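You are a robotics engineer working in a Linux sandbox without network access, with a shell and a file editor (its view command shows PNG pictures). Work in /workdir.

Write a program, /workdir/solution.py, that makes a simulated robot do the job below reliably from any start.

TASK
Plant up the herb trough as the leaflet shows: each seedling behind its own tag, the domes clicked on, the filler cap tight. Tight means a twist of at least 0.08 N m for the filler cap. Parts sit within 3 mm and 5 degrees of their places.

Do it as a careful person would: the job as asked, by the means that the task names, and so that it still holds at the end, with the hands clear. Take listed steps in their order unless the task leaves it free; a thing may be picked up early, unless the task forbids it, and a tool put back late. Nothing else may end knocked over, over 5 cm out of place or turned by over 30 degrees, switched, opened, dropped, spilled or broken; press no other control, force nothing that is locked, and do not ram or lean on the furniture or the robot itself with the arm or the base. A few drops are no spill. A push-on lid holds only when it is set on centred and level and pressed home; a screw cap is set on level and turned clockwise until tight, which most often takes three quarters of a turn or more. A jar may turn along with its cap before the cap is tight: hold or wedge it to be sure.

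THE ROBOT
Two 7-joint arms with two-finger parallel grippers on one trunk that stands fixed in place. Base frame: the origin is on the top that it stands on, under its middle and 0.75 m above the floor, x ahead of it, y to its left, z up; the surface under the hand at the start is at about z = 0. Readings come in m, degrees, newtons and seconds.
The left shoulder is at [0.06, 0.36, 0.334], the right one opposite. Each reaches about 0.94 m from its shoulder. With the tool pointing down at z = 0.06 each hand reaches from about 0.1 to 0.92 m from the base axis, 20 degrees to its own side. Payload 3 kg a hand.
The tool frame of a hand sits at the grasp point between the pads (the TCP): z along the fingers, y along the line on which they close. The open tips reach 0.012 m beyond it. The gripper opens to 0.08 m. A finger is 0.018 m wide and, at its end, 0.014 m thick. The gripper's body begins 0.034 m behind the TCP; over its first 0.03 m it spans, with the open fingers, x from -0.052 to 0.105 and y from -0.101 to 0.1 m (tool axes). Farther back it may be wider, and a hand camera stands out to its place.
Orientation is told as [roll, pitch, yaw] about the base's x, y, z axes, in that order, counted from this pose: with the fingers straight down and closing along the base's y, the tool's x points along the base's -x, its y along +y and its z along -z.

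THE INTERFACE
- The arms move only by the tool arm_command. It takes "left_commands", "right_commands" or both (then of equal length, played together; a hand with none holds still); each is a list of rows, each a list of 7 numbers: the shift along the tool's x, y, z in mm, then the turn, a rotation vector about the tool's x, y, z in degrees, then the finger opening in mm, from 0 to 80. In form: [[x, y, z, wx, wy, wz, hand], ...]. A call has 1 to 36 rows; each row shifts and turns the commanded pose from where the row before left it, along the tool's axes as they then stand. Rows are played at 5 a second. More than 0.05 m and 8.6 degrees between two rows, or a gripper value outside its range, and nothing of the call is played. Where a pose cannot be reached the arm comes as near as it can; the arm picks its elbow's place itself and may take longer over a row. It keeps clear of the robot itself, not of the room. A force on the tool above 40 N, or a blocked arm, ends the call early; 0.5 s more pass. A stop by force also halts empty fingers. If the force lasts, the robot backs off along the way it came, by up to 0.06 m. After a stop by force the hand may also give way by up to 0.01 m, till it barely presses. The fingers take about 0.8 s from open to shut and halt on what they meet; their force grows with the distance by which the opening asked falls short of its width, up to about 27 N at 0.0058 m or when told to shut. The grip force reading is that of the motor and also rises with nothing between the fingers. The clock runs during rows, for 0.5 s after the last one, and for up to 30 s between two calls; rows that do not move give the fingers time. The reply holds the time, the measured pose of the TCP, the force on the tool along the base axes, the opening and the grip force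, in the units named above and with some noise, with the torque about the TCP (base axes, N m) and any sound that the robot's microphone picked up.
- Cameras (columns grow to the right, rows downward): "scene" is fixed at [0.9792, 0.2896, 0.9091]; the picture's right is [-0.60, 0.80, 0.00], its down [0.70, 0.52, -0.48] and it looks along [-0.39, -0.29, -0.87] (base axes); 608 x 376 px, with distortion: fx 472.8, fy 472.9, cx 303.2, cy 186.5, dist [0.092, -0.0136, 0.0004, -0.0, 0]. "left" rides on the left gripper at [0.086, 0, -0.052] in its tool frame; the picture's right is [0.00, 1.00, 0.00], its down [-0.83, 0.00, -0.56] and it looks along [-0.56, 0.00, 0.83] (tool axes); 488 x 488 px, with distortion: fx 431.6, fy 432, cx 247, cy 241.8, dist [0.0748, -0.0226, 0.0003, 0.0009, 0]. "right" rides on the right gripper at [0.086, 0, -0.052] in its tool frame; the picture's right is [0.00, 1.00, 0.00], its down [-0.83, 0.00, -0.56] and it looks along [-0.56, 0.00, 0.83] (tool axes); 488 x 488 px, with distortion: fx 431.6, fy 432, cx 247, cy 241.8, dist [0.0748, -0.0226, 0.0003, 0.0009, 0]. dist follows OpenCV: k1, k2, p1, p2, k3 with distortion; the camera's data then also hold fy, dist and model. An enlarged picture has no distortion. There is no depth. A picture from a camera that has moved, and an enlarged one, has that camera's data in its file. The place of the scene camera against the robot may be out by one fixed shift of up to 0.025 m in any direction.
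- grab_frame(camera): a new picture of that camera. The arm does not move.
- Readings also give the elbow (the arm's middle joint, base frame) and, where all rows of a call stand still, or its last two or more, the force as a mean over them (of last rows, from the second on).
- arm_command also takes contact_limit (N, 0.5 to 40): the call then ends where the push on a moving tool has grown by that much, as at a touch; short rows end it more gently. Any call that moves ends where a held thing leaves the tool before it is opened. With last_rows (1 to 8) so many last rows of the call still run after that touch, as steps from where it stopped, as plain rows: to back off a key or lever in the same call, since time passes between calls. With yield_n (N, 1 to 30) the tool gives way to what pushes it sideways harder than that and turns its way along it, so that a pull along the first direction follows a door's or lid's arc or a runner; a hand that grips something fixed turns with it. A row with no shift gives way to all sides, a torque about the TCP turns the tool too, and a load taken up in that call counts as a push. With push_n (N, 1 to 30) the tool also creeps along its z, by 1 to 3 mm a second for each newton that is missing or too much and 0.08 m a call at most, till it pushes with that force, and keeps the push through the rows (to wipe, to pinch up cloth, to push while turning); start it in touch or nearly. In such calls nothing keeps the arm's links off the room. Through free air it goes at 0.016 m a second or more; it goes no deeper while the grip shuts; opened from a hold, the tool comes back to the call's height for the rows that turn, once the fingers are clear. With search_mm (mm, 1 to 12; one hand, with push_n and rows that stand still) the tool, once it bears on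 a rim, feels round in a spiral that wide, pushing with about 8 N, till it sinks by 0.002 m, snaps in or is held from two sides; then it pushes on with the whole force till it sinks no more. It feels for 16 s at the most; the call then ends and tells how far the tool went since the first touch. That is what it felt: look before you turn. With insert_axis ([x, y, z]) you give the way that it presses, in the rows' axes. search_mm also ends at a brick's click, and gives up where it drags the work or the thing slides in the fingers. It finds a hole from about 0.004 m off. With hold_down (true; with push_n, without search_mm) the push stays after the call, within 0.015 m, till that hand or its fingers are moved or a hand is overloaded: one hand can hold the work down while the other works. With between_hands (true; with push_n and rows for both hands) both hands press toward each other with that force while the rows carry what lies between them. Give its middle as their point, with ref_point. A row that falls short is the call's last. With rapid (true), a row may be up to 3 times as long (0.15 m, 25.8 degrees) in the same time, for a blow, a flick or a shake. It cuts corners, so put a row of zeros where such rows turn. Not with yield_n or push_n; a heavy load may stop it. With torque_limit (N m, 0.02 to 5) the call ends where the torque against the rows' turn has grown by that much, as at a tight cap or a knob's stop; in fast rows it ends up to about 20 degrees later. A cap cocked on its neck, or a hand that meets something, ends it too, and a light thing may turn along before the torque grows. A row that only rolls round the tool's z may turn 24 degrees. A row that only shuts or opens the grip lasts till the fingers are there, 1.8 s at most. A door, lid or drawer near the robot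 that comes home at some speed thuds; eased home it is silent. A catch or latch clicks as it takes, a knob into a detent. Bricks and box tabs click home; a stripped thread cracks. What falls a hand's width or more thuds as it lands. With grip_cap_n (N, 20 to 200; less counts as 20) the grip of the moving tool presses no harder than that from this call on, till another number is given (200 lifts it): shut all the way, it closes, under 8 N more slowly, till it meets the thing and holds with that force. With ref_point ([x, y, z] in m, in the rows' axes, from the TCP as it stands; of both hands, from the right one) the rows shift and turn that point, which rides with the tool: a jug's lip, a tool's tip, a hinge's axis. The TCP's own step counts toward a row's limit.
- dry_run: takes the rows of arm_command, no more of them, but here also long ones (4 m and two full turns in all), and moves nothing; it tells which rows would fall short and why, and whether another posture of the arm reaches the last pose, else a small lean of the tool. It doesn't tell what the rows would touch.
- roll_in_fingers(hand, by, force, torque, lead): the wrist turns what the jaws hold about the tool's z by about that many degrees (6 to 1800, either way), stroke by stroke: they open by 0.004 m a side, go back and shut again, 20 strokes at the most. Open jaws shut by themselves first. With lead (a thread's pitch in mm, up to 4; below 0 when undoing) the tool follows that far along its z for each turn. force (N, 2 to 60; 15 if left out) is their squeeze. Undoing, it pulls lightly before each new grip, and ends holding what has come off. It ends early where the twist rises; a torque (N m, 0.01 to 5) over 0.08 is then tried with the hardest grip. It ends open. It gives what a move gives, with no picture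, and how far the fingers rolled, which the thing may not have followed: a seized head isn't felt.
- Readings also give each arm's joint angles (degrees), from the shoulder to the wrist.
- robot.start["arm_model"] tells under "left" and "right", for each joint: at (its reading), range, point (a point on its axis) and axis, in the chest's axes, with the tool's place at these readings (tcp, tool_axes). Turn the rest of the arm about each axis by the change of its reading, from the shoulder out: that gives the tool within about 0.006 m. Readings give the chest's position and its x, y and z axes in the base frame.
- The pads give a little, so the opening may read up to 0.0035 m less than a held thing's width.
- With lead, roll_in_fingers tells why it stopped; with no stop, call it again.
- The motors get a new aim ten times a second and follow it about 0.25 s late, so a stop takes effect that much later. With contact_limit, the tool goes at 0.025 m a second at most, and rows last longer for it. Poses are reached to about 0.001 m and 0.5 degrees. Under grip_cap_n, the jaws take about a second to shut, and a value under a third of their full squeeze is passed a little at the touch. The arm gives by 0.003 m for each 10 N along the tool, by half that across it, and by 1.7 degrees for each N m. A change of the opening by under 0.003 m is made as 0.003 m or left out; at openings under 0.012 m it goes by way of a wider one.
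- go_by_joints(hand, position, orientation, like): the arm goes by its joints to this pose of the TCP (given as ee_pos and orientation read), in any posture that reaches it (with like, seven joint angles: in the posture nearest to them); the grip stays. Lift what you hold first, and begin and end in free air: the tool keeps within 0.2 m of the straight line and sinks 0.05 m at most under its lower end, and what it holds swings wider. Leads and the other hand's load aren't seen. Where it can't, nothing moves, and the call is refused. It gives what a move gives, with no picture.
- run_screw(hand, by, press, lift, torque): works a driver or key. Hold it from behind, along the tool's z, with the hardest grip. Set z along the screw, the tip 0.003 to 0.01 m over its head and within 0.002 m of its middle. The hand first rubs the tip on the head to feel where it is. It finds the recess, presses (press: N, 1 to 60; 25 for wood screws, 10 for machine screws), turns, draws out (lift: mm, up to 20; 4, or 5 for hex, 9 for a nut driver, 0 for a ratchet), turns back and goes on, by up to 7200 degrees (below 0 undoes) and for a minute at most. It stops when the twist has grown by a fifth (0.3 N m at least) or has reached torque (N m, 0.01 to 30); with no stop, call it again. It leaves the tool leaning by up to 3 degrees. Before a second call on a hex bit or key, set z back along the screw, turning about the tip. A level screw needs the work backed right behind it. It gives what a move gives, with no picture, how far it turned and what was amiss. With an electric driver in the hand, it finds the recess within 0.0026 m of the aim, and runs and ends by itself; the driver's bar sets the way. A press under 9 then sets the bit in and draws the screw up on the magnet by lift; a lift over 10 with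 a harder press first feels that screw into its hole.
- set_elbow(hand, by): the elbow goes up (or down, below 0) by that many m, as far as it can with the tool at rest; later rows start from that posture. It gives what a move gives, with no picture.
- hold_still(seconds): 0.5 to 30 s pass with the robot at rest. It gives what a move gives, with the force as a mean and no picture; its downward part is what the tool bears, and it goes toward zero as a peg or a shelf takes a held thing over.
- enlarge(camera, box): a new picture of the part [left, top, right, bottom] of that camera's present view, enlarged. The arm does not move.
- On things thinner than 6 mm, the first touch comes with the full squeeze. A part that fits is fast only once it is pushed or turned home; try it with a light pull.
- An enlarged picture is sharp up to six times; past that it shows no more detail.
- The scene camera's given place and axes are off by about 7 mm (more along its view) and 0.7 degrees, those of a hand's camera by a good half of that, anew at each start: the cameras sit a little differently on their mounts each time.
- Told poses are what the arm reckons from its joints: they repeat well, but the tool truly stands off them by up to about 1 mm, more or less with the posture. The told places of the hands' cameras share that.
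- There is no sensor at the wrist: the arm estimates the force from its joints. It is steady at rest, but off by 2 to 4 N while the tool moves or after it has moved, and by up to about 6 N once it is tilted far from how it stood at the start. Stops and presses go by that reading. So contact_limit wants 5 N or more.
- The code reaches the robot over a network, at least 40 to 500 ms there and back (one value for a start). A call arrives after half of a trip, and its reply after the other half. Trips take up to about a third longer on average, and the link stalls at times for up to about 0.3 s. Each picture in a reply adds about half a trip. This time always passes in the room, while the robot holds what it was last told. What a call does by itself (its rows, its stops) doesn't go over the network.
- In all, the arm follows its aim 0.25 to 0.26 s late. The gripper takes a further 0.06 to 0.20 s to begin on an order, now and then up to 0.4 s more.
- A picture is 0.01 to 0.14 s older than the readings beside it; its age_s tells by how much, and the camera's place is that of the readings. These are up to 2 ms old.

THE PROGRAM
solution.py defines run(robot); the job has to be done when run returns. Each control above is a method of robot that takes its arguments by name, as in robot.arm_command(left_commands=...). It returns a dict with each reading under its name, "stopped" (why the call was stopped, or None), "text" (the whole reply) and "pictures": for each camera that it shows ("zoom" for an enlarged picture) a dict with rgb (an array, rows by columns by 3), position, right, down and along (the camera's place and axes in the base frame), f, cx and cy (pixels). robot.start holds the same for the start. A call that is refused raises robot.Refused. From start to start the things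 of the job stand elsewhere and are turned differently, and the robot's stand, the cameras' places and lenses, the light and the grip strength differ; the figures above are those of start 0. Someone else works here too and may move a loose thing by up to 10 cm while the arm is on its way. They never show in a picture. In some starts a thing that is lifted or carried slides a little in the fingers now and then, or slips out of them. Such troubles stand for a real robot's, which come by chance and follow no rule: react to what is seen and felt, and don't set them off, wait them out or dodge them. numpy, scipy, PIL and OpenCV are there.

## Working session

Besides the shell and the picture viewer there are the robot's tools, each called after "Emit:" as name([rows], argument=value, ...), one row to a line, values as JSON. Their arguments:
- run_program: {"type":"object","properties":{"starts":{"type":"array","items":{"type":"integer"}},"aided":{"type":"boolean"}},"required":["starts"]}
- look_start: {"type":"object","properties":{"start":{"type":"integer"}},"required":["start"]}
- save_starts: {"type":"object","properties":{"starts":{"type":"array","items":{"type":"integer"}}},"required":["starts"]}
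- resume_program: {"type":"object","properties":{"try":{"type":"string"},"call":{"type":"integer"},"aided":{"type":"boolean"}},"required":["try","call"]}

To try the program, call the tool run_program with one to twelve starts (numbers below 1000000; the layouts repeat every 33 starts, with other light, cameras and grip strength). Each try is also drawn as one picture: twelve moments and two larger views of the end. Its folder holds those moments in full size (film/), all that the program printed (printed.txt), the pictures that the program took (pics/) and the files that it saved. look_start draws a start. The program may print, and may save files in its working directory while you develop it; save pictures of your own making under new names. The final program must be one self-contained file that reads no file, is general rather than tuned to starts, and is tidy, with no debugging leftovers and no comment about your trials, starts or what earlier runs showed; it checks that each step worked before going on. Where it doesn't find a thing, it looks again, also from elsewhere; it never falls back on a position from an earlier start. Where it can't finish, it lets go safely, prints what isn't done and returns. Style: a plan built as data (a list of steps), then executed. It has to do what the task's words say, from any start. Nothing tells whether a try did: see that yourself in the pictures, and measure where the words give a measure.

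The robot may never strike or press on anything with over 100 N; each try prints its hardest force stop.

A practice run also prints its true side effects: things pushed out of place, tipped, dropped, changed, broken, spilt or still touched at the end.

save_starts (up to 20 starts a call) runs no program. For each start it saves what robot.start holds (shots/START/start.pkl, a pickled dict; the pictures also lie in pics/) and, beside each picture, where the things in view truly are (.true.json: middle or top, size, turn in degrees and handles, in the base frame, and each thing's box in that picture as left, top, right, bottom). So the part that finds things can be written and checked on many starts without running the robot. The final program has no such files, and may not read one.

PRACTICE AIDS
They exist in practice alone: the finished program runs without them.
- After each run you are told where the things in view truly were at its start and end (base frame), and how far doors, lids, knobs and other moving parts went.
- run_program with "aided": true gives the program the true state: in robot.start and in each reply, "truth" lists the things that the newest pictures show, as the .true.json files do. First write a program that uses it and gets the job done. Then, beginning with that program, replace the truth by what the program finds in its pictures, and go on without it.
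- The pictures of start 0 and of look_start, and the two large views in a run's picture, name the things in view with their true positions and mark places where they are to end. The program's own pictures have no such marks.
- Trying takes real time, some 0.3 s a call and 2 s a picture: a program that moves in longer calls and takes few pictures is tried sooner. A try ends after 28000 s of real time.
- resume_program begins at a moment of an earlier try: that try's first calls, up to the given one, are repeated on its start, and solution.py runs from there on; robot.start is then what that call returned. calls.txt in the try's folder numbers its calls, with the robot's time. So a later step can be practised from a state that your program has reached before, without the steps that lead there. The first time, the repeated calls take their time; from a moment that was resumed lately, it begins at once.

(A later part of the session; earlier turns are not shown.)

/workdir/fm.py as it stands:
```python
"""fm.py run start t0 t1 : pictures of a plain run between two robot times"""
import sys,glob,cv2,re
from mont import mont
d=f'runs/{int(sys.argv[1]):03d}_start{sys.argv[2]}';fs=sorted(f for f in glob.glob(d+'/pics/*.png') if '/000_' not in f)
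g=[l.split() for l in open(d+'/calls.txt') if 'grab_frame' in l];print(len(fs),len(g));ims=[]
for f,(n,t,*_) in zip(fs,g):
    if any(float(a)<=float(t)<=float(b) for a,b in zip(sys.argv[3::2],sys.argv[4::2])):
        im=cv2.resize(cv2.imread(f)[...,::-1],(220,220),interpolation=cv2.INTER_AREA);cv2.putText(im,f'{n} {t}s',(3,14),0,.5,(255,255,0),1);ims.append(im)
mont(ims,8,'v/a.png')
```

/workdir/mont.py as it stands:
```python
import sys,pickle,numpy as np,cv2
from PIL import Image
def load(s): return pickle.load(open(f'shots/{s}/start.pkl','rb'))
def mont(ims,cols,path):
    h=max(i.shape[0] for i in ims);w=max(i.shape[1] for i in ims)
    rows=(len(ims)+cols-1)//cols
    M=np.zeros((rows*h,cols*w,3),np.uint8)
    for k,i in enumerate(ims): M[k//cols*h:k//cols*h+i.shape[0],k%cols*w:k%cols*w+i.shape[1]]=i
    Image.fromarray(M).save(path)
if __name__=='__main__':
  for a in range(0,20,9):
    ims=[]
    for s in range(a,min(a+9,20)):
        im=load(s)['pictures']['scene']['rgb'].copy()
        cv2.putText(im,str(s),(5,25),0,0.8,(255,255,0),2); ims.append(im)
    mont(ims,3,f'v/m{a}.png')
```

Emit:
run_program(starts=[196555,746936,213015,966602,414533,323225,23456,390718,448792,179608,157690])

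```text
start 196555: the program ran to its end; ended at 789 s after 385 calls; force stops 0; side effects: none; picture: runs/059_start196555/film.png
truly, at the start (base frame, m): herb trough middle [0.489, 0.003, 0.031], turned 93.0 degrees; pot deck middle [0.419, -0.398, 0.025], turned 4.0 degrees; wick pot middle [0.645, -0.035, 0.027], turned -175.0 degrees; basil seedling middle [0.527, 0.313, 0.036], turned 88.0 degrees; basil tag middle [0.61, 0.395, 0.025], turned 88.0 degrees; wick pot middle [0.514, -0.276, 0.032], turned 87.0 degrees; chive seedling middle [0.53, 0.398, 0.038], turned 88.0 degrees; chive tag middle [0.605, 0.225, 0.025], turned 88.0 degrees; wick pot middle [0.438, -0.199, 0.032], turned 66.0 degrees; red kale seedling middle [0.538, 0.245, 0.035], turned 142.0 degrees; red kale tag middle [0.607, 0.31, 0.025], turned 88.0 degrees; filler cap middle [0.517, -0.207, 0.013], turned 87.0 degrees; clear dome middle [0.43, 0.23, 0.047], turned 88.0 degrees; clear dome middle [0.432, 0.315, 0.047], turned 88.0 degrees; clear dome middle [0.435, 0.4, 0.047], turned 88.0 degrees; folded shorts middle [0.508, 0.709, 0.024], turned 91.0 degrees
truly, at the end (base frame, m): herb trough middle [0.489, 0.0, 0.031], turned 93.0 degrees; pot deck middle [0.489, -0.001, 0.067], turned 93.0 degrees; wick pot middle [0.484, -0.091, 0.048], turned -152.0 degrees; basil seedling middle [0.484, -0.09, 0.079], turned 22.0 degrees; basil tag middle [0.531, -0.088, 0.07], turned 93.0 degrees; wick pot middle [0.477, 0.049, 0.048], turned 109.0 degrees; chive seedling middle [0.481, -0.02, 0.081], turned 144.0 degrees; chive tag middle [0.528, -0.019, 0.07], turned 93.0 degrees; wick pot middle [0.481, -0.02, 0.048], turned 96.0 degrees; red kale seedling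 middle [0.478, 0.049, 0.078], turned -149.0 degrees; red kale tag middle [0.524, 0.051, 0.07], turned 94.0 degrees; filler cap middle [0.475, 0.107, 0.069], turned -127.0 degrees; clear dome middle [0.484, -0.091, 0.105], turned 128.0 degrees; clear dome middle [0.481, -0.02, 0.105], turned -1.0 degrees; clear dome middle [0.477, 0.049, 0.105], turned 1.0 degrees; folded shorts middle [0.508, 0.709, 0.024], turned 91.0 degrees
All done.

start 746936: the program ran to its end; ended at 955 s after 451 calls; force stops 0; side effects: none; picture: runs/059_start746936/film.png
truly, at the start (base frame, m): herb trough middle [0.508, -0.121, 0.031], turned 86.0 degrees; pot deck middle [0.515, -0.547, 0.025], turned -23.0 degrees; wick pot middle [0.649, -0.244, 0.027], turned 12.0 degrees; basil seedling middle [0.572, 0.188, 0.036], turned 89.0 degrees; basil tag middle [0.654, 0.271, 0.025], turned 89.0 degrees; wick pot middle [0.492, -0.404, 0.032], turned 83.0 degrees; chive seedling middle [0.574, 0.273, 0.038], turned 89.0 degrees; chive tag middle [0.65, 0.101, 0.025], turned 89.0 degrees; wick pot middle [0.403, -0.393, 0.032], turned 83.0 degrees; red kale seedling middle [0.57, 0.103, 0.035], turned 89.0 degrees; red kale tag middle [0.652, 0.186, 0.025], turned 89.0 degrees; filler cap middle [0.5, -0.335, 0.013], turned 83.0 degrees; clear dome middle [0.475, 0.105, 0.047], turned 89.0 degrees; clear dome middle [0.477, 0.19, 0.047], turned 89.0 degrees; clear dome middle [0.47, 0.295, 0.034], turned 46.0 degrees; parts tray middle [0.562, 0.188, 0.012], turned 89.0 degrees
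truly, at the end (base frame, m): herb trough middle [0.507, -0.123, 0.031], turned 86.0 degrees; pot deck middle [0.507, -0.122, 0.067], turned 86.0 degrees; wick pot middle [0.492, -0.212, 0.048], turned 24.0 degrees; basil seedling middle [0.493, -0.212, 0.079], turned 117.0 degrees; basil tag middle [0.539, -0.215, 0.07], turned 85.0 degrees; wick pot middle [0.497, -0.142, 0.048], turned 129.0 degrees; chive seedling middle [0.497, -0.142, 0.081], turned 133.0 degrees; chive tag middle [0.543, -0.145, 0.07], turned 85.0 degrees; wick pot middle [0.501, -0.072, 0.048], turned 166.0 degrees; red kale seedling middle [0.503, -0.073, 0.078], turned 47.0 degrees; red kale tag middle [0.548, -0.075, 0.07], turned 86.0 degrees; filler cap middle [0.506, -0.014, 0.069], turned -75.0 degrees; clear dome middle [0.492, -0.212, 0.105], turned 88.0 degrees; clear dome middle [0.497, -0.142, 0.105], turned 73.0 degrees; clear dome middle [0.501, -0.072, 0.105], turned -144.0 degrees; orange walking shorts middle [0.307, 0.566, 0.028], its own corners (two of the hem, then the upper outer ends) [[0.272, 0.592, 0.001], [0.271, 0.498, 0.001], [0.256, 0.486, 0.044], [0.245, 0.614, 0.011]], the middle of its top edge [0.29, 0.484, 0.051], 22% lying open
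All done.

start 213015: the program ran to its end; ended at 1007 s after 446 calls; force stops 0; side effects: none; picture: runs/059_start213015/film.png
truly, at the start (base frame, m): herb trough middle [0.539, -0.067, 0.031], turned 71.0 degrees; pot deck middle [0.489, -0.516, 0.023], turned -174.0 degrees; wick pot middle [0.653, -0.286, 0.032], turned -9.0 degrees; basil seedling middle [0.562, 0.247, 0.036], turned 86.0 degrees; basil tag middle [0.648, 0.326, 0.025], turned 86.0 degrees; wick pot middle [0.522, -0.346, 0.032], turned 83.0 degrees; chive seedling middle [0.568, 0.332, 0.038], turned 86.0 degrees; chive tag middle [0.636, 0.156, 0.025], turned 86.0 degrees; wick pot middle [0.356, -0.349, 0.027], turned 21.0 degrees; red kale seedling middle [0.556, 0.162, 0.035], turned 86.0 degrees; red kale tag middle [0.642, 0.241, 0.025], turned 86.0 degrees; filler cap middle [0.53, -0.277, 0.013], turned 83.0 degrees; clear dome middle [0.44, 0.157, 0.034], turned 160.0 degrees; clear dome middle [0.467, 0.254, 0.047], turned 86.0 degrees; clear dome middle [0.474, 0.339, 0.047], turned 86.0 degrees; parts tray middle [0.552, 0.248, 0.012], turned 86.0 degrees
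truly, at the end (base frame, m): herb trough middle [0.539, -0.067, 0.031], turned 71.0 degrees; pot deck middle [0.538, -0.067, 0.067], turned 71.0 degrees; wick pot middle [0.5, -0.15, 0.048], turned -26.0 degrees; basil seedling middle [0.499, -0.149, 0.079], turned 65.0 degrees; basil tag middle [0.544, -0.165, 0.07], turned 71.0 degrees; wick pot middle [0.523, -0.083, 0.048], turned 161.0 degrees; chive seedling middle [0.523, -0.083, 0.081], turned 151.0 degrees; chive tag middle [0.567, -0.099, 0.07], turned 71.0 degrees; wick pot middle [0.545, -0.017, 0.048], turned -94.0 degrees; red kale seedling middle [0.546, -0.017, 0.078], turned 84.0 degrees; red kale tag middle [0.59, -0.033, 0.07], turned 71.0 degrees; filler cap middle [0.565, 0.038, 0.069], turned -1.0 degrees; clear dome middle [0.545, -0.017, 0.105], turned -139.0 degrees; clear dome middle [0.5, -0.15, 0.105], turned 61.0 degrees; clear dome middle [0.523, -0.083, 0.105], turned 101.0 degrees; orange walking shorts middle [0.31, 0.623, 0.028], its own corners (two of the hem, then the upper outer ends) [[0.274, 0.648, 0.001], [0.276, 0.554, 0.001], [0.261, 0.542, 0.044], [0.247, 0.669, 0.011]], the middle of its top edge [0.295, 0.541, 0.051], 22% lying open
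filler cap: the filler cap is not where it was
All done.

start 966602: the program ran to its end; ended at 1094 s after 440 calls; force stops 0; side effects: none; picture: runs/059_start966602/film.png
truly, at the start (base frame, m): herb trough middle [0.508, -0.085, 0.031], turned 88.0 degrees; pot deck middle [0.384, -0.472, 0.024], turned 1.0 degrees; wick pot middle [0.433, -0.323, 0.032], turned -124.0 degrees; basil seedling middle [0.574, 0.225, 0.036], turned 84.0 degrees; basil tag middle [0.661, 0.302, 0.025], turned 84.0 degrees; wick pot middle [0.507, -0.373, 0.032], turned 82.0 degrees; chive seedling middle [0.582, 0.309, 0.038], turned 84.0 degrees; chive tag middle [0.645, 0.132, 0.025], turned 84.0 degrees; wick pot middle [0.653, -0.22, 0.027], turned -36.0 degrees; red kale seedling middle [0.565, 0.14, 0.035], turned 84.0 degrees; red kale tag middle [0.653, 0.217, 0.025], turned 84.0 degrees; filler cap middle [0.516, -0.305, 0.013], turned 82.0 degrees; clear dome middle [0.471, 0.149, 0.047], turned 84.0 degrees; clear dome middle [0.495, 0.231, 0.034], turned -95.0 degrees; clear dome middle [0.487, 0.318, 0.047], turned 84.0 degrees; parts tray middle [0.564, 0.226, 0.012], turned 84.0 degrees
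truly, at the end (base frame, m): herb trough middle [0.507, -0.085, 0.031], turned 88.0 degrees; pot deck middle [0.507, -0.084, 0.067], turned 87.0 degrees; wick pot middle [0.498, -0.103, 0.048], turned -55.0 degrees; basil seedling middle [0.495, -0.173, 0.079], turned 62.0 degrees; basil tag middle [0.541, -0.176, 0.07], turned 87.0 degrees; wick pot middle [0.501, -0.034, 0.048], turned 111.0 degrees; chive seedling middle [0.497, -0.103, 0.081], turned 150.0 degrees; chive tag middle [0.545, -0.106, 0.07], turned 87.0 degrees; wick pot middle [0.495, -0.173, 0.048], turned -9.0 degrees; red kale seedling middle [0.501, -0.033, 0.078], turned 152.0 degrees; red kale tag middle [0.548, -0.036, 0.07], turned 87.0 degrees; filler cap middle [0.504, 0.024, 0.069], turned -75.0 degrees; clear dome middle [0.495, -0.173, 0.105], turned 72.0 degrees; clear dome middle [0.501, -0.034, 0.105], turned -108.0 degrees; clear dome middle [0.498, -0.103, 0.105], turned 65.0 degrees; orange walking shorts middle [0.333, 0.608, 0.028], its own corners (two of the hem, then the upper outer ends) [[0.299, 0.636, 0.001], [0.296, 0.541, 0.001], [0.281, 0.53, 0.044], [0.273, 0.658, 0.011]], the middle of its top edge [0.315, 0.527, 0.051], 22% lying open
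All done.

start 414533: the program ran to its end; ended at 2242 s after 692 calls; force stops 0; side effects: none; picture: runs/059_start414533/film.png
truly, at the start (base frame, m): herb trough middle [0.542, -0.095, 0.031], turned 104.0 degrees; pot deck middle [0.585, -0.526, 0.024], turned 9.0 degrees; wick pot middle [0.685, -0.226, 0.027], turned -44.0 degrees; basil seedling middle [0.553, 0.246, 0.036], turned 86.0 degrees; basil tag middle [0.638, 0.325, 0.025], turned 86.0 degrees; wick pot middle [0.569, -0.377, 0.032], turned 94.0 degrees; chive seedling middle [0.565, 0.348, 0.038], turned -177.0 degrees; chive tag middle [0.627, 0.156, 0.025], turned 86.0 degrees; wick pot middle [0.383, -0.36, 0.027], turned 100.0 degrees; red kale seedling middle [0.547, 0.161, 0.035], turned 86.0 degrees; red kale tag middle [0.632, 0.241, 0.025], turned 86.0 degrees; filler cap middle [0.564, -0.308, 0.013], turned 94.0 degrees; clear dome middle [0.452, 0.167, 0.047], turned 86.0 degrees; clear dome middle [0.458, 0.252, 0.047], turned 86.0 degrees; clear dome middle [0.463, 0.336, 0.047], turned 86.0 degrees; folded shorts middle [0.525, 0.617, 0.024], turned 92.0 degrees
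truly, at the end (base frame, m): herb trough middle [0.542, -0.095, 0.031], turned 103.0 degrees; pot deck middle [0.542, -0.094, 0.067], turned 104.0 degrees; wick pot middle [0.556, -0.184, 0.048], turned 0.0 degrees; basil seedling middle [0.556, -0.183, 0.079], turned -38.0 degrees; basil tag middle [0.638, 0.325, 0.025], turned 86.0 degrees; wick pot middle [0.522, -0.048, 0.048], turned 53.0 degrees; chive seedling middle [0.539, -0.116, 0.039], turned -156.0 degrees; chive tag middle [0.627, 0.156, 0.025], turned 86.0 degrees; wick pot middle [0.463, -0.14, 0.023], turned -138.0 degrees; red kale seedling middle [0.547, 0.161, 0.035], turned 86.0 degrees; red kale tag middle [0.632, 0.241, 0.025], turned 86.0 degrees; filler cap middle [0.509, 0.009, 0.069], turned -69.0 degrees; clear dome middle [0.452, 0.167, 0.047], turned 86.0 degrees; clear dome middle [0.458, 0.252, 0.047], turned 86.0 degrees; clear dome middle [0.463, 0.336, 0.047], turned 86.0 degrees; folded shorts middle [0.525, 0.617, 0.024], turned 92.0 degrees
pot: stopped in row 17 (right hand): the held thing left the tool; the commanded pose is now the measured one
pot: the pot is out of reach
pot: the pot is out of reach
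pot: the pot is out of reach
chive seedling: the chive seedling does not sit in its place
chive seedling: the chive seedling is out of reach
chive seedling: the chive seedling is out of reach
chive seedling: the chive seedling is out of reach
chive seedling: the chive seedling is out of reach
chive seedling: the chive seedling is out of reach
chive seedling: the chive seedling is out of reach
Not done: chive seedling, red kale seedling, basil tag, chive tag, red kale tag, dome, dome, dome

start 323225: the program ran to its end; ended at 803 s after 391 calls; force stops 0; side effects: none; picture: runs/059_start323225/film.png
truly, at the start (base frame, m): herb trough middle [0.503, -0.065, 0.031], turned 97.0 degrees; pot deck middle [0.466, -0.524, 0.022], turned 25.0 degrees; wick pot middle [0.699, -0.204, 0.027], turned -81.0 degrees; basil seedling middle [0.554, 0.248, 0.036], turned 85.0 degrees; basil tag middle [0.641, 0.326, 0.025], turned 85.0 degrees; wick pot middle [0.483, -0.341, 0.032], turned 87.0 degrees; chive seedling middle [0.574, 0.343, 0.038], turned -173.0 degrees; chive tag middle [0.626, 0.157, 0.025], turned 85.0 degrees; wick pot middle [0.565, -0.316, 0.032], turned -168.0 degrees; red kale seedling middle [0.547, 0.164, 0.035], turned 85.0 degrees; red kale tag middle [0.634, 0.241, 0.025], turned 85.0 degrees; filler cap middle [0.487, -0.272, 0.013], turned 87.0 degrees; clear dome middle [0.452, 0.172, 0.047], turned 85.0 degrees; clear dome middle [0.459, 0.257, 0.047], turned 85.0 degrees; clear dome middle [0.467, 0.341, 0.047], turned 85.0 degrees; parts tray middle [0.544, 0.249, 0.012], turned 85.0 degrees
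truly, at the end (base frame, m): herb trough middle [0.503, -0.065, 0.031], turned 97.0 degrees; pot deck middle [0.503, -0.065, 0.067], turned 97.0 degrees; wick pot middle [0.506, -0.154, 0.048], turned -60.0 degrees; basil seedling middle [0.507, -0.153, 0.079], turned 47.0 degrees; basil tag middle [0.552, -0.149, 0.07], turned 97.0 degrees; wick pot middle [0.488, -0.016, 0.048], turned 149.0 degrees; chive seedling middle [0.497, -0.084, 0.081], turned -119.0 degrees; chive tag middle [0.543, -0.08, 0.07], turned 97.0 degrees; wick pot middle [0.497, -0.085, 0.048], turned -145.0 degrees; red kale seedling middle [0.488, -0.016, 0.078], turned 159.0 degrees; red kale tag middle [0.535, -0.011, 0.07], turned 97.0 degrees; filler cap middle [0.481, 0.042, 0.069], turned -117.0 degrees; clear dome middle [0.506, -0.154, 0.105], turned 67.0 degrees; clear dome middle [0.497, -0.085, 0.105], turned 106.0 degrees; clear dome middle [0.488, -0.016, 0.105], turned -5.0 degrees; orange walking shorts middle [0.313, 0.624, 0.028], its own corners (two of the hem, then the upper outer ends) [[0.278, 0.651, 0.001], [0.278, 0.556, 0.001], [0.263, 0.544, 0.044], [0.252, 0.672, 0.011]], the middle of its top edge [0.297, 0.542, 0.051], 22% lying open
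All done.

start 23456: the program ran to its end; ended at 956 s after 408 calls; force stops 0; side effects: none; picture: runs/059_start23456/film.png
truly, at the start (base frame, m): herb trough middle [0.525, -0.067, 0.031], turned 88.0 degrees; pot deck middle [0.5, -0.483, 0.025], turned 21.0 degrees; wick pot middle [0.636, -0.346, 0.032], turned 93.0 degrees; basil seedling middle [0.562, 0.261, 0.036], turned 81.0 degrees; basil tag middle [0.655, 0.332, 0.025], turned 81.0 degrees; wick pot middle [0.546, -0.35, 0.032], turned 93.0 degrees; chive seedling middle [0.56, 0.338, 0.038], turned -21.0 degrees; chive tag middle [0.627, 0.164, 0.025], turned 81.0 degrees; wick pot middle [0.438, -0.299, 0.032], turned 58.0 degrees; red kale seedling middle [0.548, 0.177, 0.035], turned 81.0 degrees; red kale tag middle [0.641, 0.248, 0.025], turned 81.0 degrees; filler cap middle [0.526, -0.271, 0.013], turned -57.0 degrees; clear dome middle [0.455, 0.193, 0.047], turned 81.0 degrees; clear dome middle [0.468, 0.277, 0.047], turned 81.0 degrees; clear dome middle [0.482, 0.361, 0.047], turned 81.0 degrees; folded shorts middle [0.543, 0.648, 0.024], turned 91.0 degrees
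truly, at the end (base frame, m): herb trough middle [0.524, -0.067, 0.031], turned 88.0 degrees; pot deck middle [0.523, -0.067, 0.067], turned 88.0 degrees; wick pot middle [0.516, -0.017, 0.048], turned 103.0 degrees; basil seedling middle [0.512, -0.156, 0.079], turned 77.0 degrees; basil tag middle [0.559, -0.159, 0.07], turned 88.0 degrees; wick pot middle [0.512, -0.156, 0.048], turned 148.0 degrees; chive seedling middle [0.514, -0.087, 0.081], turned 60.0 degrees; chive tag middle [0.56, -0.089, 0.07], turned 88.0 degrees; wick pot middle [0.514, -0.087, 0.048], turned 106.0 degrees; red kale seedling middle [0.515, -0.017, 0.078], turned 151.0 degrees; red kale tag middle [0.562, -0.019, 0.07], turned 88.0 degrees; filler cap middle [0.518, 0.041, 0.069], turned 101.0 degrees; clear dome middle [0.512, -0.156, 0.105], turned 49.0 degrees; clear dome middle [0.514, -0.087, 0.105], turned 82.0 degrees; clear dome middle [0.516, -0.017, 0.105], turned 80.0 degrees; orange walking shorts middle [0.269, 0.609, 0.028], its own corners (two of the hem, then the upper outer ends) [[0.231, 0.632, 0.001], [0.24, 0.538, 0.001], [0.226, 0.525, 0.044], [0.203, 0.652, 0.011]], the middle of its top edge [0.26, 0.526, 0.051], 22% lying open
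deck: the deck did not go down into its seat
All done.

start 390718: the program ran to its end; ended at 1091 s after 519 calls; force stops 0; side effects: none; picture: runs/059_start390718/film.png
truly, at the start (base frame, m): herb trough middle [0.526, -0.014, 0.031], turned 82.0 degrees; pot deck middle [0.592, -0.412, 0.025], turned -178.0 degrees; wick pot middle [0.679, -0.022, 0.027], turned 31.0 degrees; basil seedling middle [0.54, 0.311, 0.036], turned 96.0 degrees; basil tag middle [0.611, 0.404, 0.025], turned 96.0 degrees; wick pot middle [0.547, -0.276, 0.032], turned 92.0 degrees; chive seedling middle [0.531, 0.396, 0.038], turned 96.0 degrees; chive tag middle [0.628, 0.235, 0.025], turned 96.0 degrees; wick pot middle [0.63, -0.252, 0.032], turned 20.0 degrees; red kale seedling middle [0.554, 0.219, 0.035], turned 58.0 degrees; red kale tag middle [0.62, 0.319, 0.025], turned 96.0 degrees; clear dome middle [0.445, 0.212, 0.034], turned 38.0 degrees; clear dome middle [0.446, 0.301, 0.047], turned 96.0 degrees; clear dome middle [0.437, 0.386, 0.047], turned 96.0 degrees; parts tray middle [0.53, 0.31, 0.012], turned 96.0 degrees; folded shorts middle [0.502, 0.703, 0.024], turned 93.0 degrees
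truly, at the end (base frame, m): herb trough middle [0.526, -0.014, 0.031], turned 82.0 degrees; pot deck middle [0.525, -0.014, 0.067], turned 81.0 degrees; wick pot middle [0.504, -0.102, 0.048], turned -87.0 degrees; basil seedling middle [0.503, -0.102, 0.079], turned 21.0 degrees; basil tag middle [0.55, -0.11, 0.07], turned 82.0 degrees; wick pot middle [0.524, 0.036, 0.048], turned 9.0 degrees; chive seedling middle [0.514, -0.034, 0.081], turned 142.0 degrees; chive tag middle [0.56, -0.04, 0.07], turned 82.0 degrees; wick pot middle [0.513, -0.033, 0.048], turned 29.0 degrees; red kale seedling middle [0.524, 0.037, 0.078], turned 32.0 degrees; red kale tag middle [0.57, 0.029, 0.07], turned 82.0 degrees; filler cap middle [0.533, 0.094, 0.069], turned -108.0 degrees; clear dome middle [0.524, 0.036, 0.105], turned -177.0 degrees; clear dome middle [0.504, -0.102, 0.105], turned 127.0 degrees; clear dome middle [0.513, -0.033, 0.105], turned 12.0 degrees; folded shorts middle [0.502, 0.703, 0.024], turned 93.0 degrees
pot: stopped in row 13 (right hand): the held thing left the tool; the commanded pose is now the measured one
All done.

start 448792: the program ran to its end; ended at 897 s after 410 calls; force stops 0; side effects: none; picture: runs/059_start448792/film.png
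truly, at the start (base frame, m): herb trough middle [0.525, -0.008, 0.031], turned 85.0 degrees; pot deck middle [0.497, -0.406, 0.025], turned 180.0 degrees; wick pot middle [0.655, -0.158, 0.027], turned -145.0 degrees; basil seedling middle [0.519, 0.312, 0.036], turned 89.0 degrees; basil tag middle [0.6, 0.396, 0.025], turned 89.0 degrees; wick pot middle [0.532, -0.277, 0.032], turned 88.0 degrees; chive seedling middle [0.522, 0.38, 0.038], turned 152.0 degrees; chive tag middle [0.599, 0.226, 0.025], turned 89.0 degrees; wick pot middle [0.412, -0.239, 0.032], turned 72.0 degrees; red kale seedling middle [0.533, 0.232, 0.035], turned -51.0 degrees; red kale tag middle [0.599, 0.311, 0.025], turned 89.0 degrees; filler cap middle [0.534, -0.208, 0.013], turned 88.0 degrees; clear dome middle [0.424, 0.228, 0.047], turned 89.0 degrees; clear dome middle [0.424, 0.313, 0.047], turned 89.0 degrees; clear dome middle [0.425, 0.398, 0.047], turned 89.0 degrees; parts tray middle [0.509, 0.312, 0.012], turned 89.0 degrees
truly, at the end (base frame, m): herb trough middle [0.524, -0.009, 0.031], turned 84.0 degrees; pot deck middle [0.522, -0.01, 0.067], turned 84.0 degrees; wick pot middle [0.505, -0.098, 0.048], turned -120.0 degrees; basil seedling middle [0.504, -0.098, 0.079], turned 30.0 degrees; basil tag middle [0.551, -0.103, 0.07], turned 84.0 degrees; wick pot middle [0.519, 0.041, 0.048], turned 160.0 degrees; chive seedling middle [0.512, -0.028, 0.081], turned -141.0 degrees; chive tag middle [0.558, -0.033, 0.07], turned 84.0 degrees; wick pot middle [0.512, -0.028, 0.048], turned 139.0 degrees; red kale seedling middle [0.519, 0.041, 0.078], turned -97.0 degrees; red kale tag middle [0.565, 0.036, 0.07], turned 84.0 degrees; filler cap middle [0.525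, 0.099, 0.069], turned -67.0 degrees; clear dome middle [0.505, -0.098, 0.105], turned 134.0 degrees; clear dome middle [0.512, -0.028, 0.105], turned -22.0 degrees; clear dome middle [0.519, 0.041, 0.105], turned 10.0 degrees; folded shorts middle [0.515, 0.705, 0.024], turned 91.0 degrees
pot: the pot is not where it was
All done.

start 179608: the program ran to its end; ended at 1161 s after 498 calls; force stops 0; side effects: none; picture: runs/059_start179608/film.png
truly, at the start (base frame, m): herb trough middle [0.525, -0.154, 0.031], turned 91.0 degrees; pot deck middle [0.409, -0.526, 0.025], turned -3.0 degrees; wick pot middle [0.638, -0.408, 0.032], turned 32.0 degrees; basil seedling middle [0.564, 0.151, 0.036], turned 91.0 degrees; basil tag middle [0.642, 0.238, 0.025], turned 91.0 degrees; wick pot middle [0.518, -0.436, 0.032], turned 84.0 degrees; chive seedling middle [0.549, 0.25, 0.038], turned 105.0 degrees; chive tag middle [0.646, 0.068, 0.025], turned 91.0 degrees; wick pot middle [0.433, -0.398, 0.032], turned -104.0 degrees; red kale seedling middle [0.566, 0.066, 0.035], turned 91.0 degrees; red kale tag middle [0.644, 0.153, 0.025], turned 91.0 degrees; filler cap middle [0.532, -0.359, 0.013], turned -117.0 degrees; clear dome middle [0.477, 0.051, 0.034], turned 166.0 degrees; clear dome middle [0.469, 0.149, 0.047], turned 91.0 degrees; clear dome middle [0.474, 0.251, 0.034], turned -9.0 degrees; parts tray middle [0.554, 0.151, 0.012], turned 91.0 degrees
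truly, at the end (base frame, m): herb trough middle [0.524, -0.154, 0.031], turned 91.0 degrees; pot deck middle [0.523, -0.154, 0.067], turned 91.0 degrees; wick pot middle [0.515, -0.175, 0.048], turned 49.0 degrees; basil seedling middle [0.517, -0.245, 0.079], turned 129.0 degrees; basil tag middle [0.564, -0.244, 0.07], turned 92.0 degrees; wick pot middle [0.514, -0.105, 0.048], turned 105.0 degrees; chive seedling middle [0.514, -0.174, 0.081], turned -139.0 degrees; chive tag middle [0.562, -0.174, 0.07], turned 92.0 degrees; wick pot middle [0.517, -0.245, 0.048], turned -41.0 degrees; red kale seedling middle [0.513, -0.105, 0.078], turned 25.0 degrees; red kale tag middle [0.561, -0.104, 0.07], turned 92.0 degrees; filler cap middle [0.513, -0.047, 0.069], turned 84.0 degrees; clear dome middle [0.515, -0.175, 0.105], turned 130.0 degrees; clear dome middle [0.517, -0.245, 0.105], turned 93.0 degrees; clear dome middle [0.514, -0.105, 0.105], turned 171.0 degrees; orange walking shorts middle [0.293, 0.542, 0.028], its own corners (two of the hem, then the upper outer ends) [[0.257, 0.567, 0.001], [0.26, 0.473, 0.001], [0.245, 0.46, 0.044], [0.23, 0.588, 0.011]], the middle of its top edge [0.279, 0.459, 0.051], 22% lying open
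All done.

start 157690: the program ran to its end; ended at 888 s after 372 calls; force stops 0; side effects: none; picture: runs/059_start157690/film.png
truly, at the start (base frame, m): herb trough middle [0.525, 0.012, 0.031], turned 85.0 degrees; pot deck middle [0.464, -0.424, 0.025], turned -159.0 degrees; wick pot middle [0.631, -0.28, 0.032], turned 89.0 degrees; basil seedling middle [0.508, 0.329, 0.036], turned 86.0 degrees; basil tag middle [0.594, 0.409, 0.025], turned 86.0 degrees; wick pot middle [0.541, -0.279, 0.032], turned 89.0 degrees; chive seedling middle [0.514, 0.414, 0.038], turned 86.0 degrees; chive tag middle [0.582, 0.239, 0.025], turned 86.0 degrees; wick pot middle [0.656, -0.066, 0.027], turned 76.0 degrees; red kale seedling middle [0.502, 0.263, 0.035], turned -145.0 degrees; red kale tag middle [0.588, 0.324, 0.025], turned 86.0 degrees; filler cap middle [0.542, -0.21, 0.013], turned 89.0 degrees; clear dome middle [0.408, 0.251, 0.047], turned 86.0 degrees; clear dome middle [0.413, 0.336, 0.047], turned 86.0 degrees; clear dome middle [0.419, 0.421, 0.047], turned 86.0 degrees; herb trough leaflet middle [0.196, -0.008, 0.133], turned 82.0 degrees
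truly, at the end (base frame, m): herb trough middle [0.525, 0.012, 0.031], turned 85.0 degrees; pot deck middle [0.524, 0.012, 0.067], turned 85.0 degrees; wick pot middle [0.519, 0.062, 0.048], turned 144.0 degrees; basil seedling middle [0.508, -0.076, 0.079], turned 62.0 degrees; basil tag middle [0.555, -0.081, 0.07], turned 85.0 degrees; wick pot middle [0.514, -0.008, 0.048], turned 116.0 degrees; chive seedling middle [0.514, -0.007, 0.081], turned 151.0 degrees; chive tag middle [0.561, -0.011, 0.07], turned 85.0 degrees; wick pot middle [0.508, -0.077, 0.048], turned -9.0 degrees; red kale seedling middle [0.52, 0.061, 0.078], turned -69.0 degrees; red kale tag middle [0.566, 0.058, 0.07], turned 85.0 degrees; filler cap middle [0.525, 0.12, 0.069], turned -84.0 degrees; clear dome middle [0.508, -0.077, 0.105], turned -37.0 degrees; clear dome middle [0.514, -0.008, 0.105], turned -22.0 degrees; clear dome middle [0.519, 0.062, 0.105], turned 7.0 degrees; folded shorts middle [0.481, 0.713, 0.024], turned 94.0 degrees
All done.
```

```bash
cd /workdir; cat runs/059_start414533/printed.txt; awk '{printf "%s:%s:%s ", $1,$2,substr($4,1,4)}' runs/059_start414533/calls.txt | cut -c1-7000
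```

```text
pot: stopped in row 17 (right hand): the held thing left the tool; the commanded pose is now the measured one
pot: the pot is out of reach
pot: the pot is out of reach
pot: the pot is out of reach
chive seedling: the chive seedling does not sit in its place
chive seedling: the chive seedling is out of reach
chive seedling: the chive seedling is out of reach
chive seedling: the chive seedling is out of reach
chive seedling: the chive seedling is out of reach
chive seedling: the chive seedling is out of reach
chive seedling: the chive seedling is out of reach
Not done: chive seedling, red kale seedling, basil tag, chive tag, red kale tag, dome, dome, dome
1:2.6:arm_ 2:6.2:arm_ 3:6.2:grab 4:9.3:arm_ 5:9.3:grab 6:12.0:arm_ 7:12.1:grab 8:15.1:arm_ 9:19.8:arm_ 10:19.8:grab 11:21.5:go_b 12:24.3:arm_ 13:24.4:grab 14:52.4:arm_ 15:55.6:arm_ 16:55.7:grab 17:59.4:arm_ 18:59.4:grab 19:62.7:arm_ 20:62.8:grab 21:65.4:arm_ 22:65.6:grab 23:75.2:arm_ 24:75.2:grab 25:78.5:arm_ 26:78.6:grab 27:84.6:arm_ 28:84.7:grab 29:92.2:arm_ 30:92.3:grab 31:97.6:arm_ 32:97.7:grab 33:102.5:arm_ 34:102.5:grab 35:103.8:dry_ 36:103.9:dry_ 37:111.3:arm_ 38:111.3:grab 39:114.3:arm_ 40:114.4:grab 41:117.1:arm_ 42:118.7:arm_ 43:120.5:arm_ 44:121.7:arm_ 45:121.7:grab 46:128.2:arm_ 47:128.3:grab 48:129.6:arm_ 49:129.7:grab 50:130.7:arm_ 51:133.2:arm_ 52:134.6:arm_ 53:136.3:arm_ 54:136.4:grab 55:141.7:arm_ 56:143.1:go_b 57:149.4:arm_ 58:149.5:grab 59:151.3:go_b 60:156.5:arm_ 61:156.5:grab 62:164.1:arm_ 63:164.2:grab 64:169.5:arm_ 65:169.6:grab 66:175.8:arm_ 67:180.2:arm_ 68:180.3:grab 69:181.6:dry_ 70:181.6:dry_ 71:187.0:arm_ 72:187.1:grab 73:189.6:arm_ 74:189.7:grab 75:191.8:arm_ 76:193.2:arm_ 77:195.0:arm_ 78:196.2:arm_ 79:196.2:grab 80:201.4:arm_ 81:201.4:grab 82:202.8:arm_ 83:202.9:grab 84:206.2:arm_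 85:245.7:roll 86:246.9:arm_ 87:248.3:arm_ 88:248.3:grab 89:252.7:arm_ 90:252.8:grab 91:255.2:dry_ 92:255.3:dry_ 93:257.9:arm_ 94:258.0:grab 95:260.3:arm_ 96:260.4:grab 97:262.6:arm_ 98:264.1:arm_ 99:265.9:arm_ 100:267.3:arm_ 101:267.4:grab 102:270.9:arm_ 103:271.0:grab 104:272.2:arm_ 105:272.3:grab 106:275.7:arm_ 107:278.3:arm_ 108:279.7:arm_ 109:281.0:arm_ 110:281.1:grab 111:286.5:arm_ 112:286.6:grab 113:288.6:dry_ 114:288.7:dry_ 115:293.5:arm_ 116:293.6:grab 117:295.9:arm_ 118:296.0:grab 119:298.1:arm_ 120:299.7:arm_ 121:301.5:arm_ 122:302.7:arm_ 123:302.7:grab 124:307.3:arm_ 125:307.4:grab 126:308.7:arm_ 127:308.8:grab 128:312.2:arm_ 129:314.6:arm_ 130:315.9:arm_ 131:317.3:arm_ 132:317.4:grab 133:323.2:arm_ 134:323.3:grab 135:325.9:dry_ 136:325.9:dry_ 137:329.9:arm_ 138:330.0:grab 139:332.4:arm_ 140:332.4:grab 141:334.4:arm_ 142:335.9:arm_ 143:337.7:arm_ 144:338.9:arm_ 145:339.0:grab 146:343.0:arm_ 147:344.4:arm_ 148:344.5:grab 149:349.0:arm_ 150:349.1:grab 151:352.0:arm_ 152:352.1:grab 153:356.6:arm_ 154:356.9:grab 155:363.1:arm_ 156:363.1:grab 157:369.7:arm_ 158:369.8:grab 159:373.1:arm_ 160:373.2:grab 161:379.7:arm_ 162:379.8:grab 163:387.0:arm_ 164:387.1:grab 165:388.7:go_b 166:393.7:arm_ 167:393.8:grab 168:425.0:arm_ 169:427.6:arm_ 170:427.7:grab 171:429.8:arm_ 172:429.9:grab 173:437.6:arm_ 174:437.7:grab 175:444.2:arm_ 176:444.2:grab 177:446.1:go_b 178:453.3:arm_ 179:453.4:grab 180:458.5:arm_ 181:458.6:grab 182:489.8:arm_ 183:492.2:arm_ 184:492.3:grab 185:494.4:arm_ 186:494.5:grab 187:498.2:arm_ 188:498.2:grab 189:504.7:arm_ 190:504.8:grab 191:512.1:arm_ 192:512.1:grab 193:517.2:arm_ 194:517.3:grab 195:548.5:arm_ 196:551.1:arm_ 197:551.2:grab 198:553.3:arm_ 199:553.4:grab 200:560.8:arm_ 201:560.9:grab 202:567.3:arm_ 203:567.3:grab 204:570.8:arm_ 205:570.9:grab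 206:577.0:arm_ 207:577.0:grab 208:578.8:go_b 209:586.0:arm_ 210:586.0:grab 211:591.1:arm_ 212:591.2:grab 213:598.7:dry_ 214:598.8:dry_ 215:604.7:arm_ 216:604.8:grab 217:607.2:arm_ 218:607.3:grab 219:609.2:arm_ 220:610.8:arm_ 221:612.6:arm_ 222:613.7:arm_ 223:613.8:grab 224:618.1:arm_ 225:618.2:grab 226:619.4:arm_ 227:619.5:grab 228:622.9:arm_ 229:625.5:arm_ 230:626.9:arm_ 231:628.2:arm_ 232:628.3:grab 233:633.7:arm_ 234:635.2:go_b 235:639.2:arm_ 236:639.3:grab 237:641.4:dry_ 238:641.4:dry_ 239:645.6:arm_ 240:645.7:grab 241:648.0:arm_ 242:648.1:grab 243:650.0:arm_ 244:651.0:arm_ 245:652.2:arm_ 246:653.5:arm_ 247:654.7:arm_ 248:656.4:arm_ 249:657.8:arm_ 250:659.6:arm_ 251:660.7:arm_ 252:660.9:grab 253:667.6:arm_ 254:667.7:grab 255:669.0:arm_ 256:669.1:grab 257:672.4:arm_ 258:673.8:arm_ 259:675.2:arm_ 260:675.2:grab 261:676.9:go_b 262:685.1:arm_ 263:687.1:arm_ 264:687.2:grab 265:688.5:dry_ 266:688.6:dry_ 267:696.9:arm_ 268:697.8:arm_ 269:697.9:grab 270:700.2:arm_ 271:700.3:grab 272:702.5:arm_ 273:703.5:arm_ 274:704.8:arm_ 275:706.4:arm_ 276:707.5:arm_ 277:709.3:arm_ 278:710.5:arm_ 279:710.6:grab 280:717.1:arm_ 281:717.2:grab 282:718.3:arm_ 283:718.4:grab 284:721.8:arm_ 285:723.1:arm_ 286:724.5:arm_ 287:724.6:grab 288:731.2:arm_ 289:736.4:arm_ 290:736.5:grab 291:737.8:arm_ 292:739.2:arm_ 293:739.3:grab 294:740.8:arm_ 295:740.9:grab 296:743.6:arm_ 297:743.7:grab 298:749.3:arm_ 299:749.4:grab 300:756.7:arm_ 301:756.7:grab 302:761.8:arm_ 303:761.9:grab 304:794.3:arm_ 305:794.4:grab 306:796.0:arm_ 307:796.0:grab 308:798.8:arm_ 309:798.9:grab 310:801.2:arm_ 311:801.3:grab 312:804.5:arm_ 313:804.6:grab 314:810.7:arm_ 315:810.7:grab 316:812.3:go_b 317:819.5:arm_ 318:819.6:grab 319:824.7:arm_ 320:824.7:grab 321:840.3:arm_ 322:840.4:grab 323:843.4:arm_ 324:843.5:grab 325:846.2:arm_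 326:846.3:grab 327:849.5:arm_ 328:854.7:arm_ 329:854.8:grab 330:857.7:arm_ 331:857.8:grab 332:877.6:arm_ 333:879.0:go_b 334:883.9:arm_ 335:883.9:grab 336:886.9:arm_ 337:887.0:grab 338:893.1:arm_ 339:893.1:grab 340:895.1:go_b 341:902.3:arm_ 342:902.4:grab 343:907.5:arm_ 344:907.5:grab 345:939.9:arm_ 346:940.0:grab 347:941.6:arm_ 348:941.6:grab 349:944.5:arm_ 350:944.6:grab 351:947.3:arm_ 352:947.4:grab 353:951.4:arm_ 354:951.5:grab 355:957.5:arm_ 356:957.6:grab 357:964.9:arm_ 358:965.0:grab 359:970.0:arm_ 360:970.1:grab 361:982.3:arm_ 362:982.4:grab 363:985.4:arm_ 364:985.6:grab 365:988.2:arm_ 366:988.3:grab 367:991.4:arm_ 368:996.0:arm_ 369:996.0:grab 370:998.9:arm_ 371:999.0:grab 372:1019.3:arm_ 373:1024.3:arm_ 374:1024.4:grab 375:1031.1:arm_ 376:1031.1:grab 377:1039.1:arm_ 378:1039.2:grab 379:1045.3:arm_ 380:1045.4:grab 381:1052.7:arm_ 382:1052.7:grab 383:1054.3:go_b 384:1059.3:arm_ 385:1059.4:grab 386:1092.0:arm_ 387:1092.0:grab 388:1095.1:arm_ 389:1095.2:grab 390:1097.8:arm_ 391:1097.9:grab 392:1101.0:arm_ 393:1105.5:arm_ 394:1105.6:grab 395:1108.3:arm_ 396:1108.4:grab 397:1128.0:arm_ 398:1129.4:go_b 399:1134.2:arm_ 400:1134.3:grab 401:1137.4:arm_ 402:1137.4:grab 403:1143.5:arm_ 404:1143.6:grab 405:1145.5:go_b 406:1152.7:arm_ 407:1152.8:grab 408:1157.8:arm_ 409:1157.9:grab 410:1190.3:arm_ 411:1190.4:grab 412:1192.1:arm_ 413:1192.2:grab 414:1194.9:arm_ 415:1195.0:grab 416:1197.5:arm_ 417:1197.5:grab 418:1200.9:arm_ 419:1201.0:grab 420:1207.0:arm_ 421:1207.3:grab 422:1214.6:arm_ 423:1214.7:grab 424:1219.8:arm_ 425:1219.8:grab 426:1231.7:arm_ 427:1231.7:grab 428:1234.8:arm_ 429:1234.8:grab 430:1237.5:arm_ 431:1237.6:grab 432:1240.7:arm_ 433:1245.3:arm_ 434:1245.3:grab 435:1248.4:arm_ 436:1248.5:grab 437:1268.2:arm_ 438:1273.2:arm_ 439:1273.3:grab 440:1280.3:arm_ 441:1280.4:grab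 442:1288.2:arm_ 443:1288.2:grab 444:1294.3:arm_ 445:1294.4:grab 446:1301.7:arm_ 447:1301.8:grab 448:1303.4:go_b 449:1308.3:arm_ 450:1308.4:grab 451:1339.1:arm_ 452:1339.2:grab 453:1342.3:arm_ 454:1342.3:grab 455:1345.0:arm_ 456:1345.1:grab 457:1348.1:arm_ 458:1352.8:arm_ 459:1352.8:grab 460:1355.7:arm_ 461:1355.8:grab 462:1375.0:arm_ 463:1376.4:go_b 464:1381.4:arm_ 465:1381.5:grab 466:1388.0:arm_ 467:1388.1:grab 468:1395.6:arm_ 469:1395.7:grab 470:1401.5:a
```

View /workdir/runs/059_start414533/film.png

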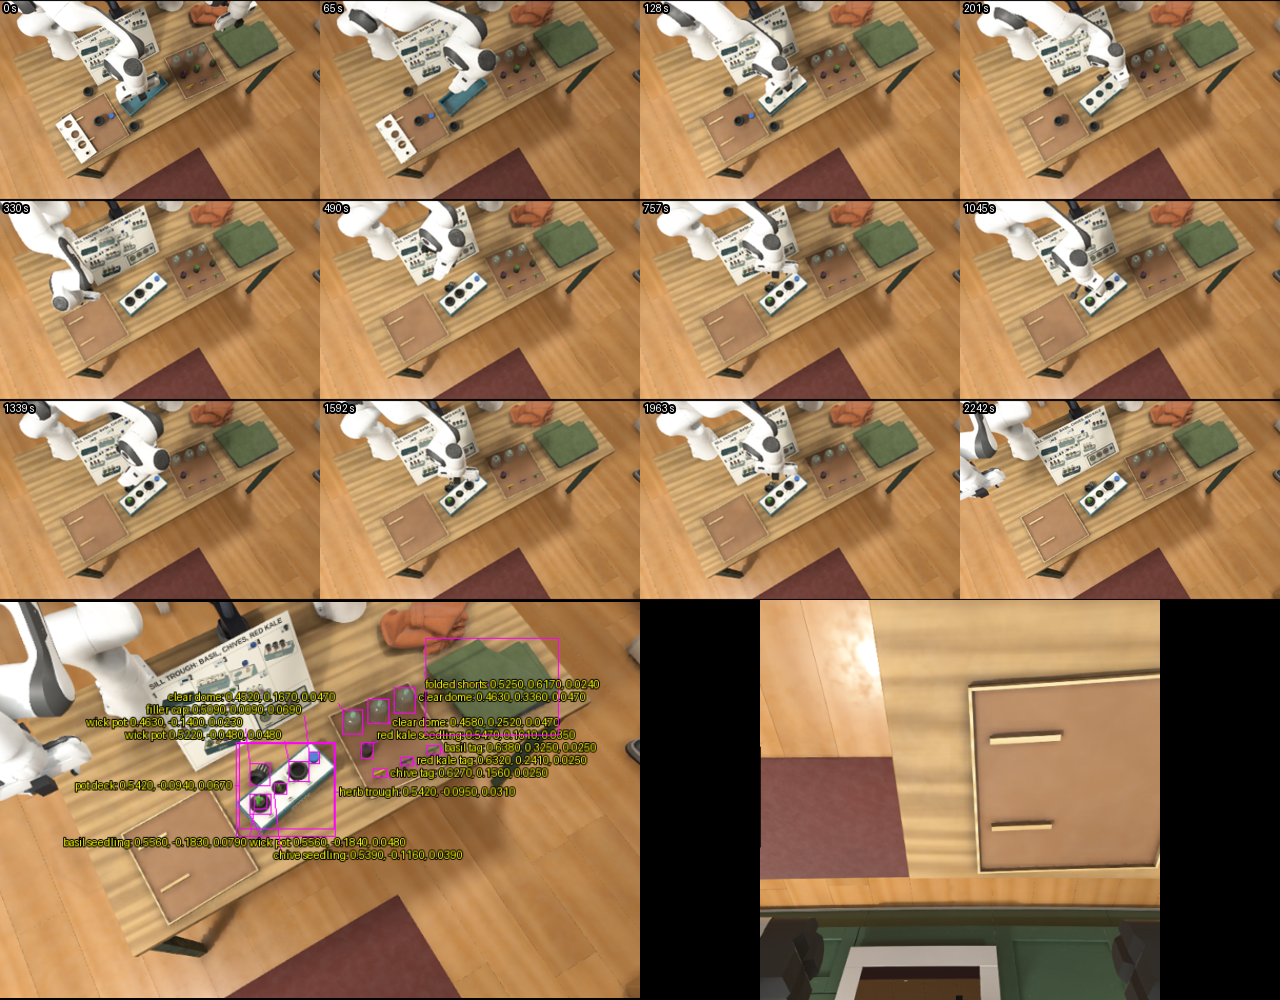

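```bash
cd /workdir && python fm.py 59 414533 315 640
```

```text
276 276
```

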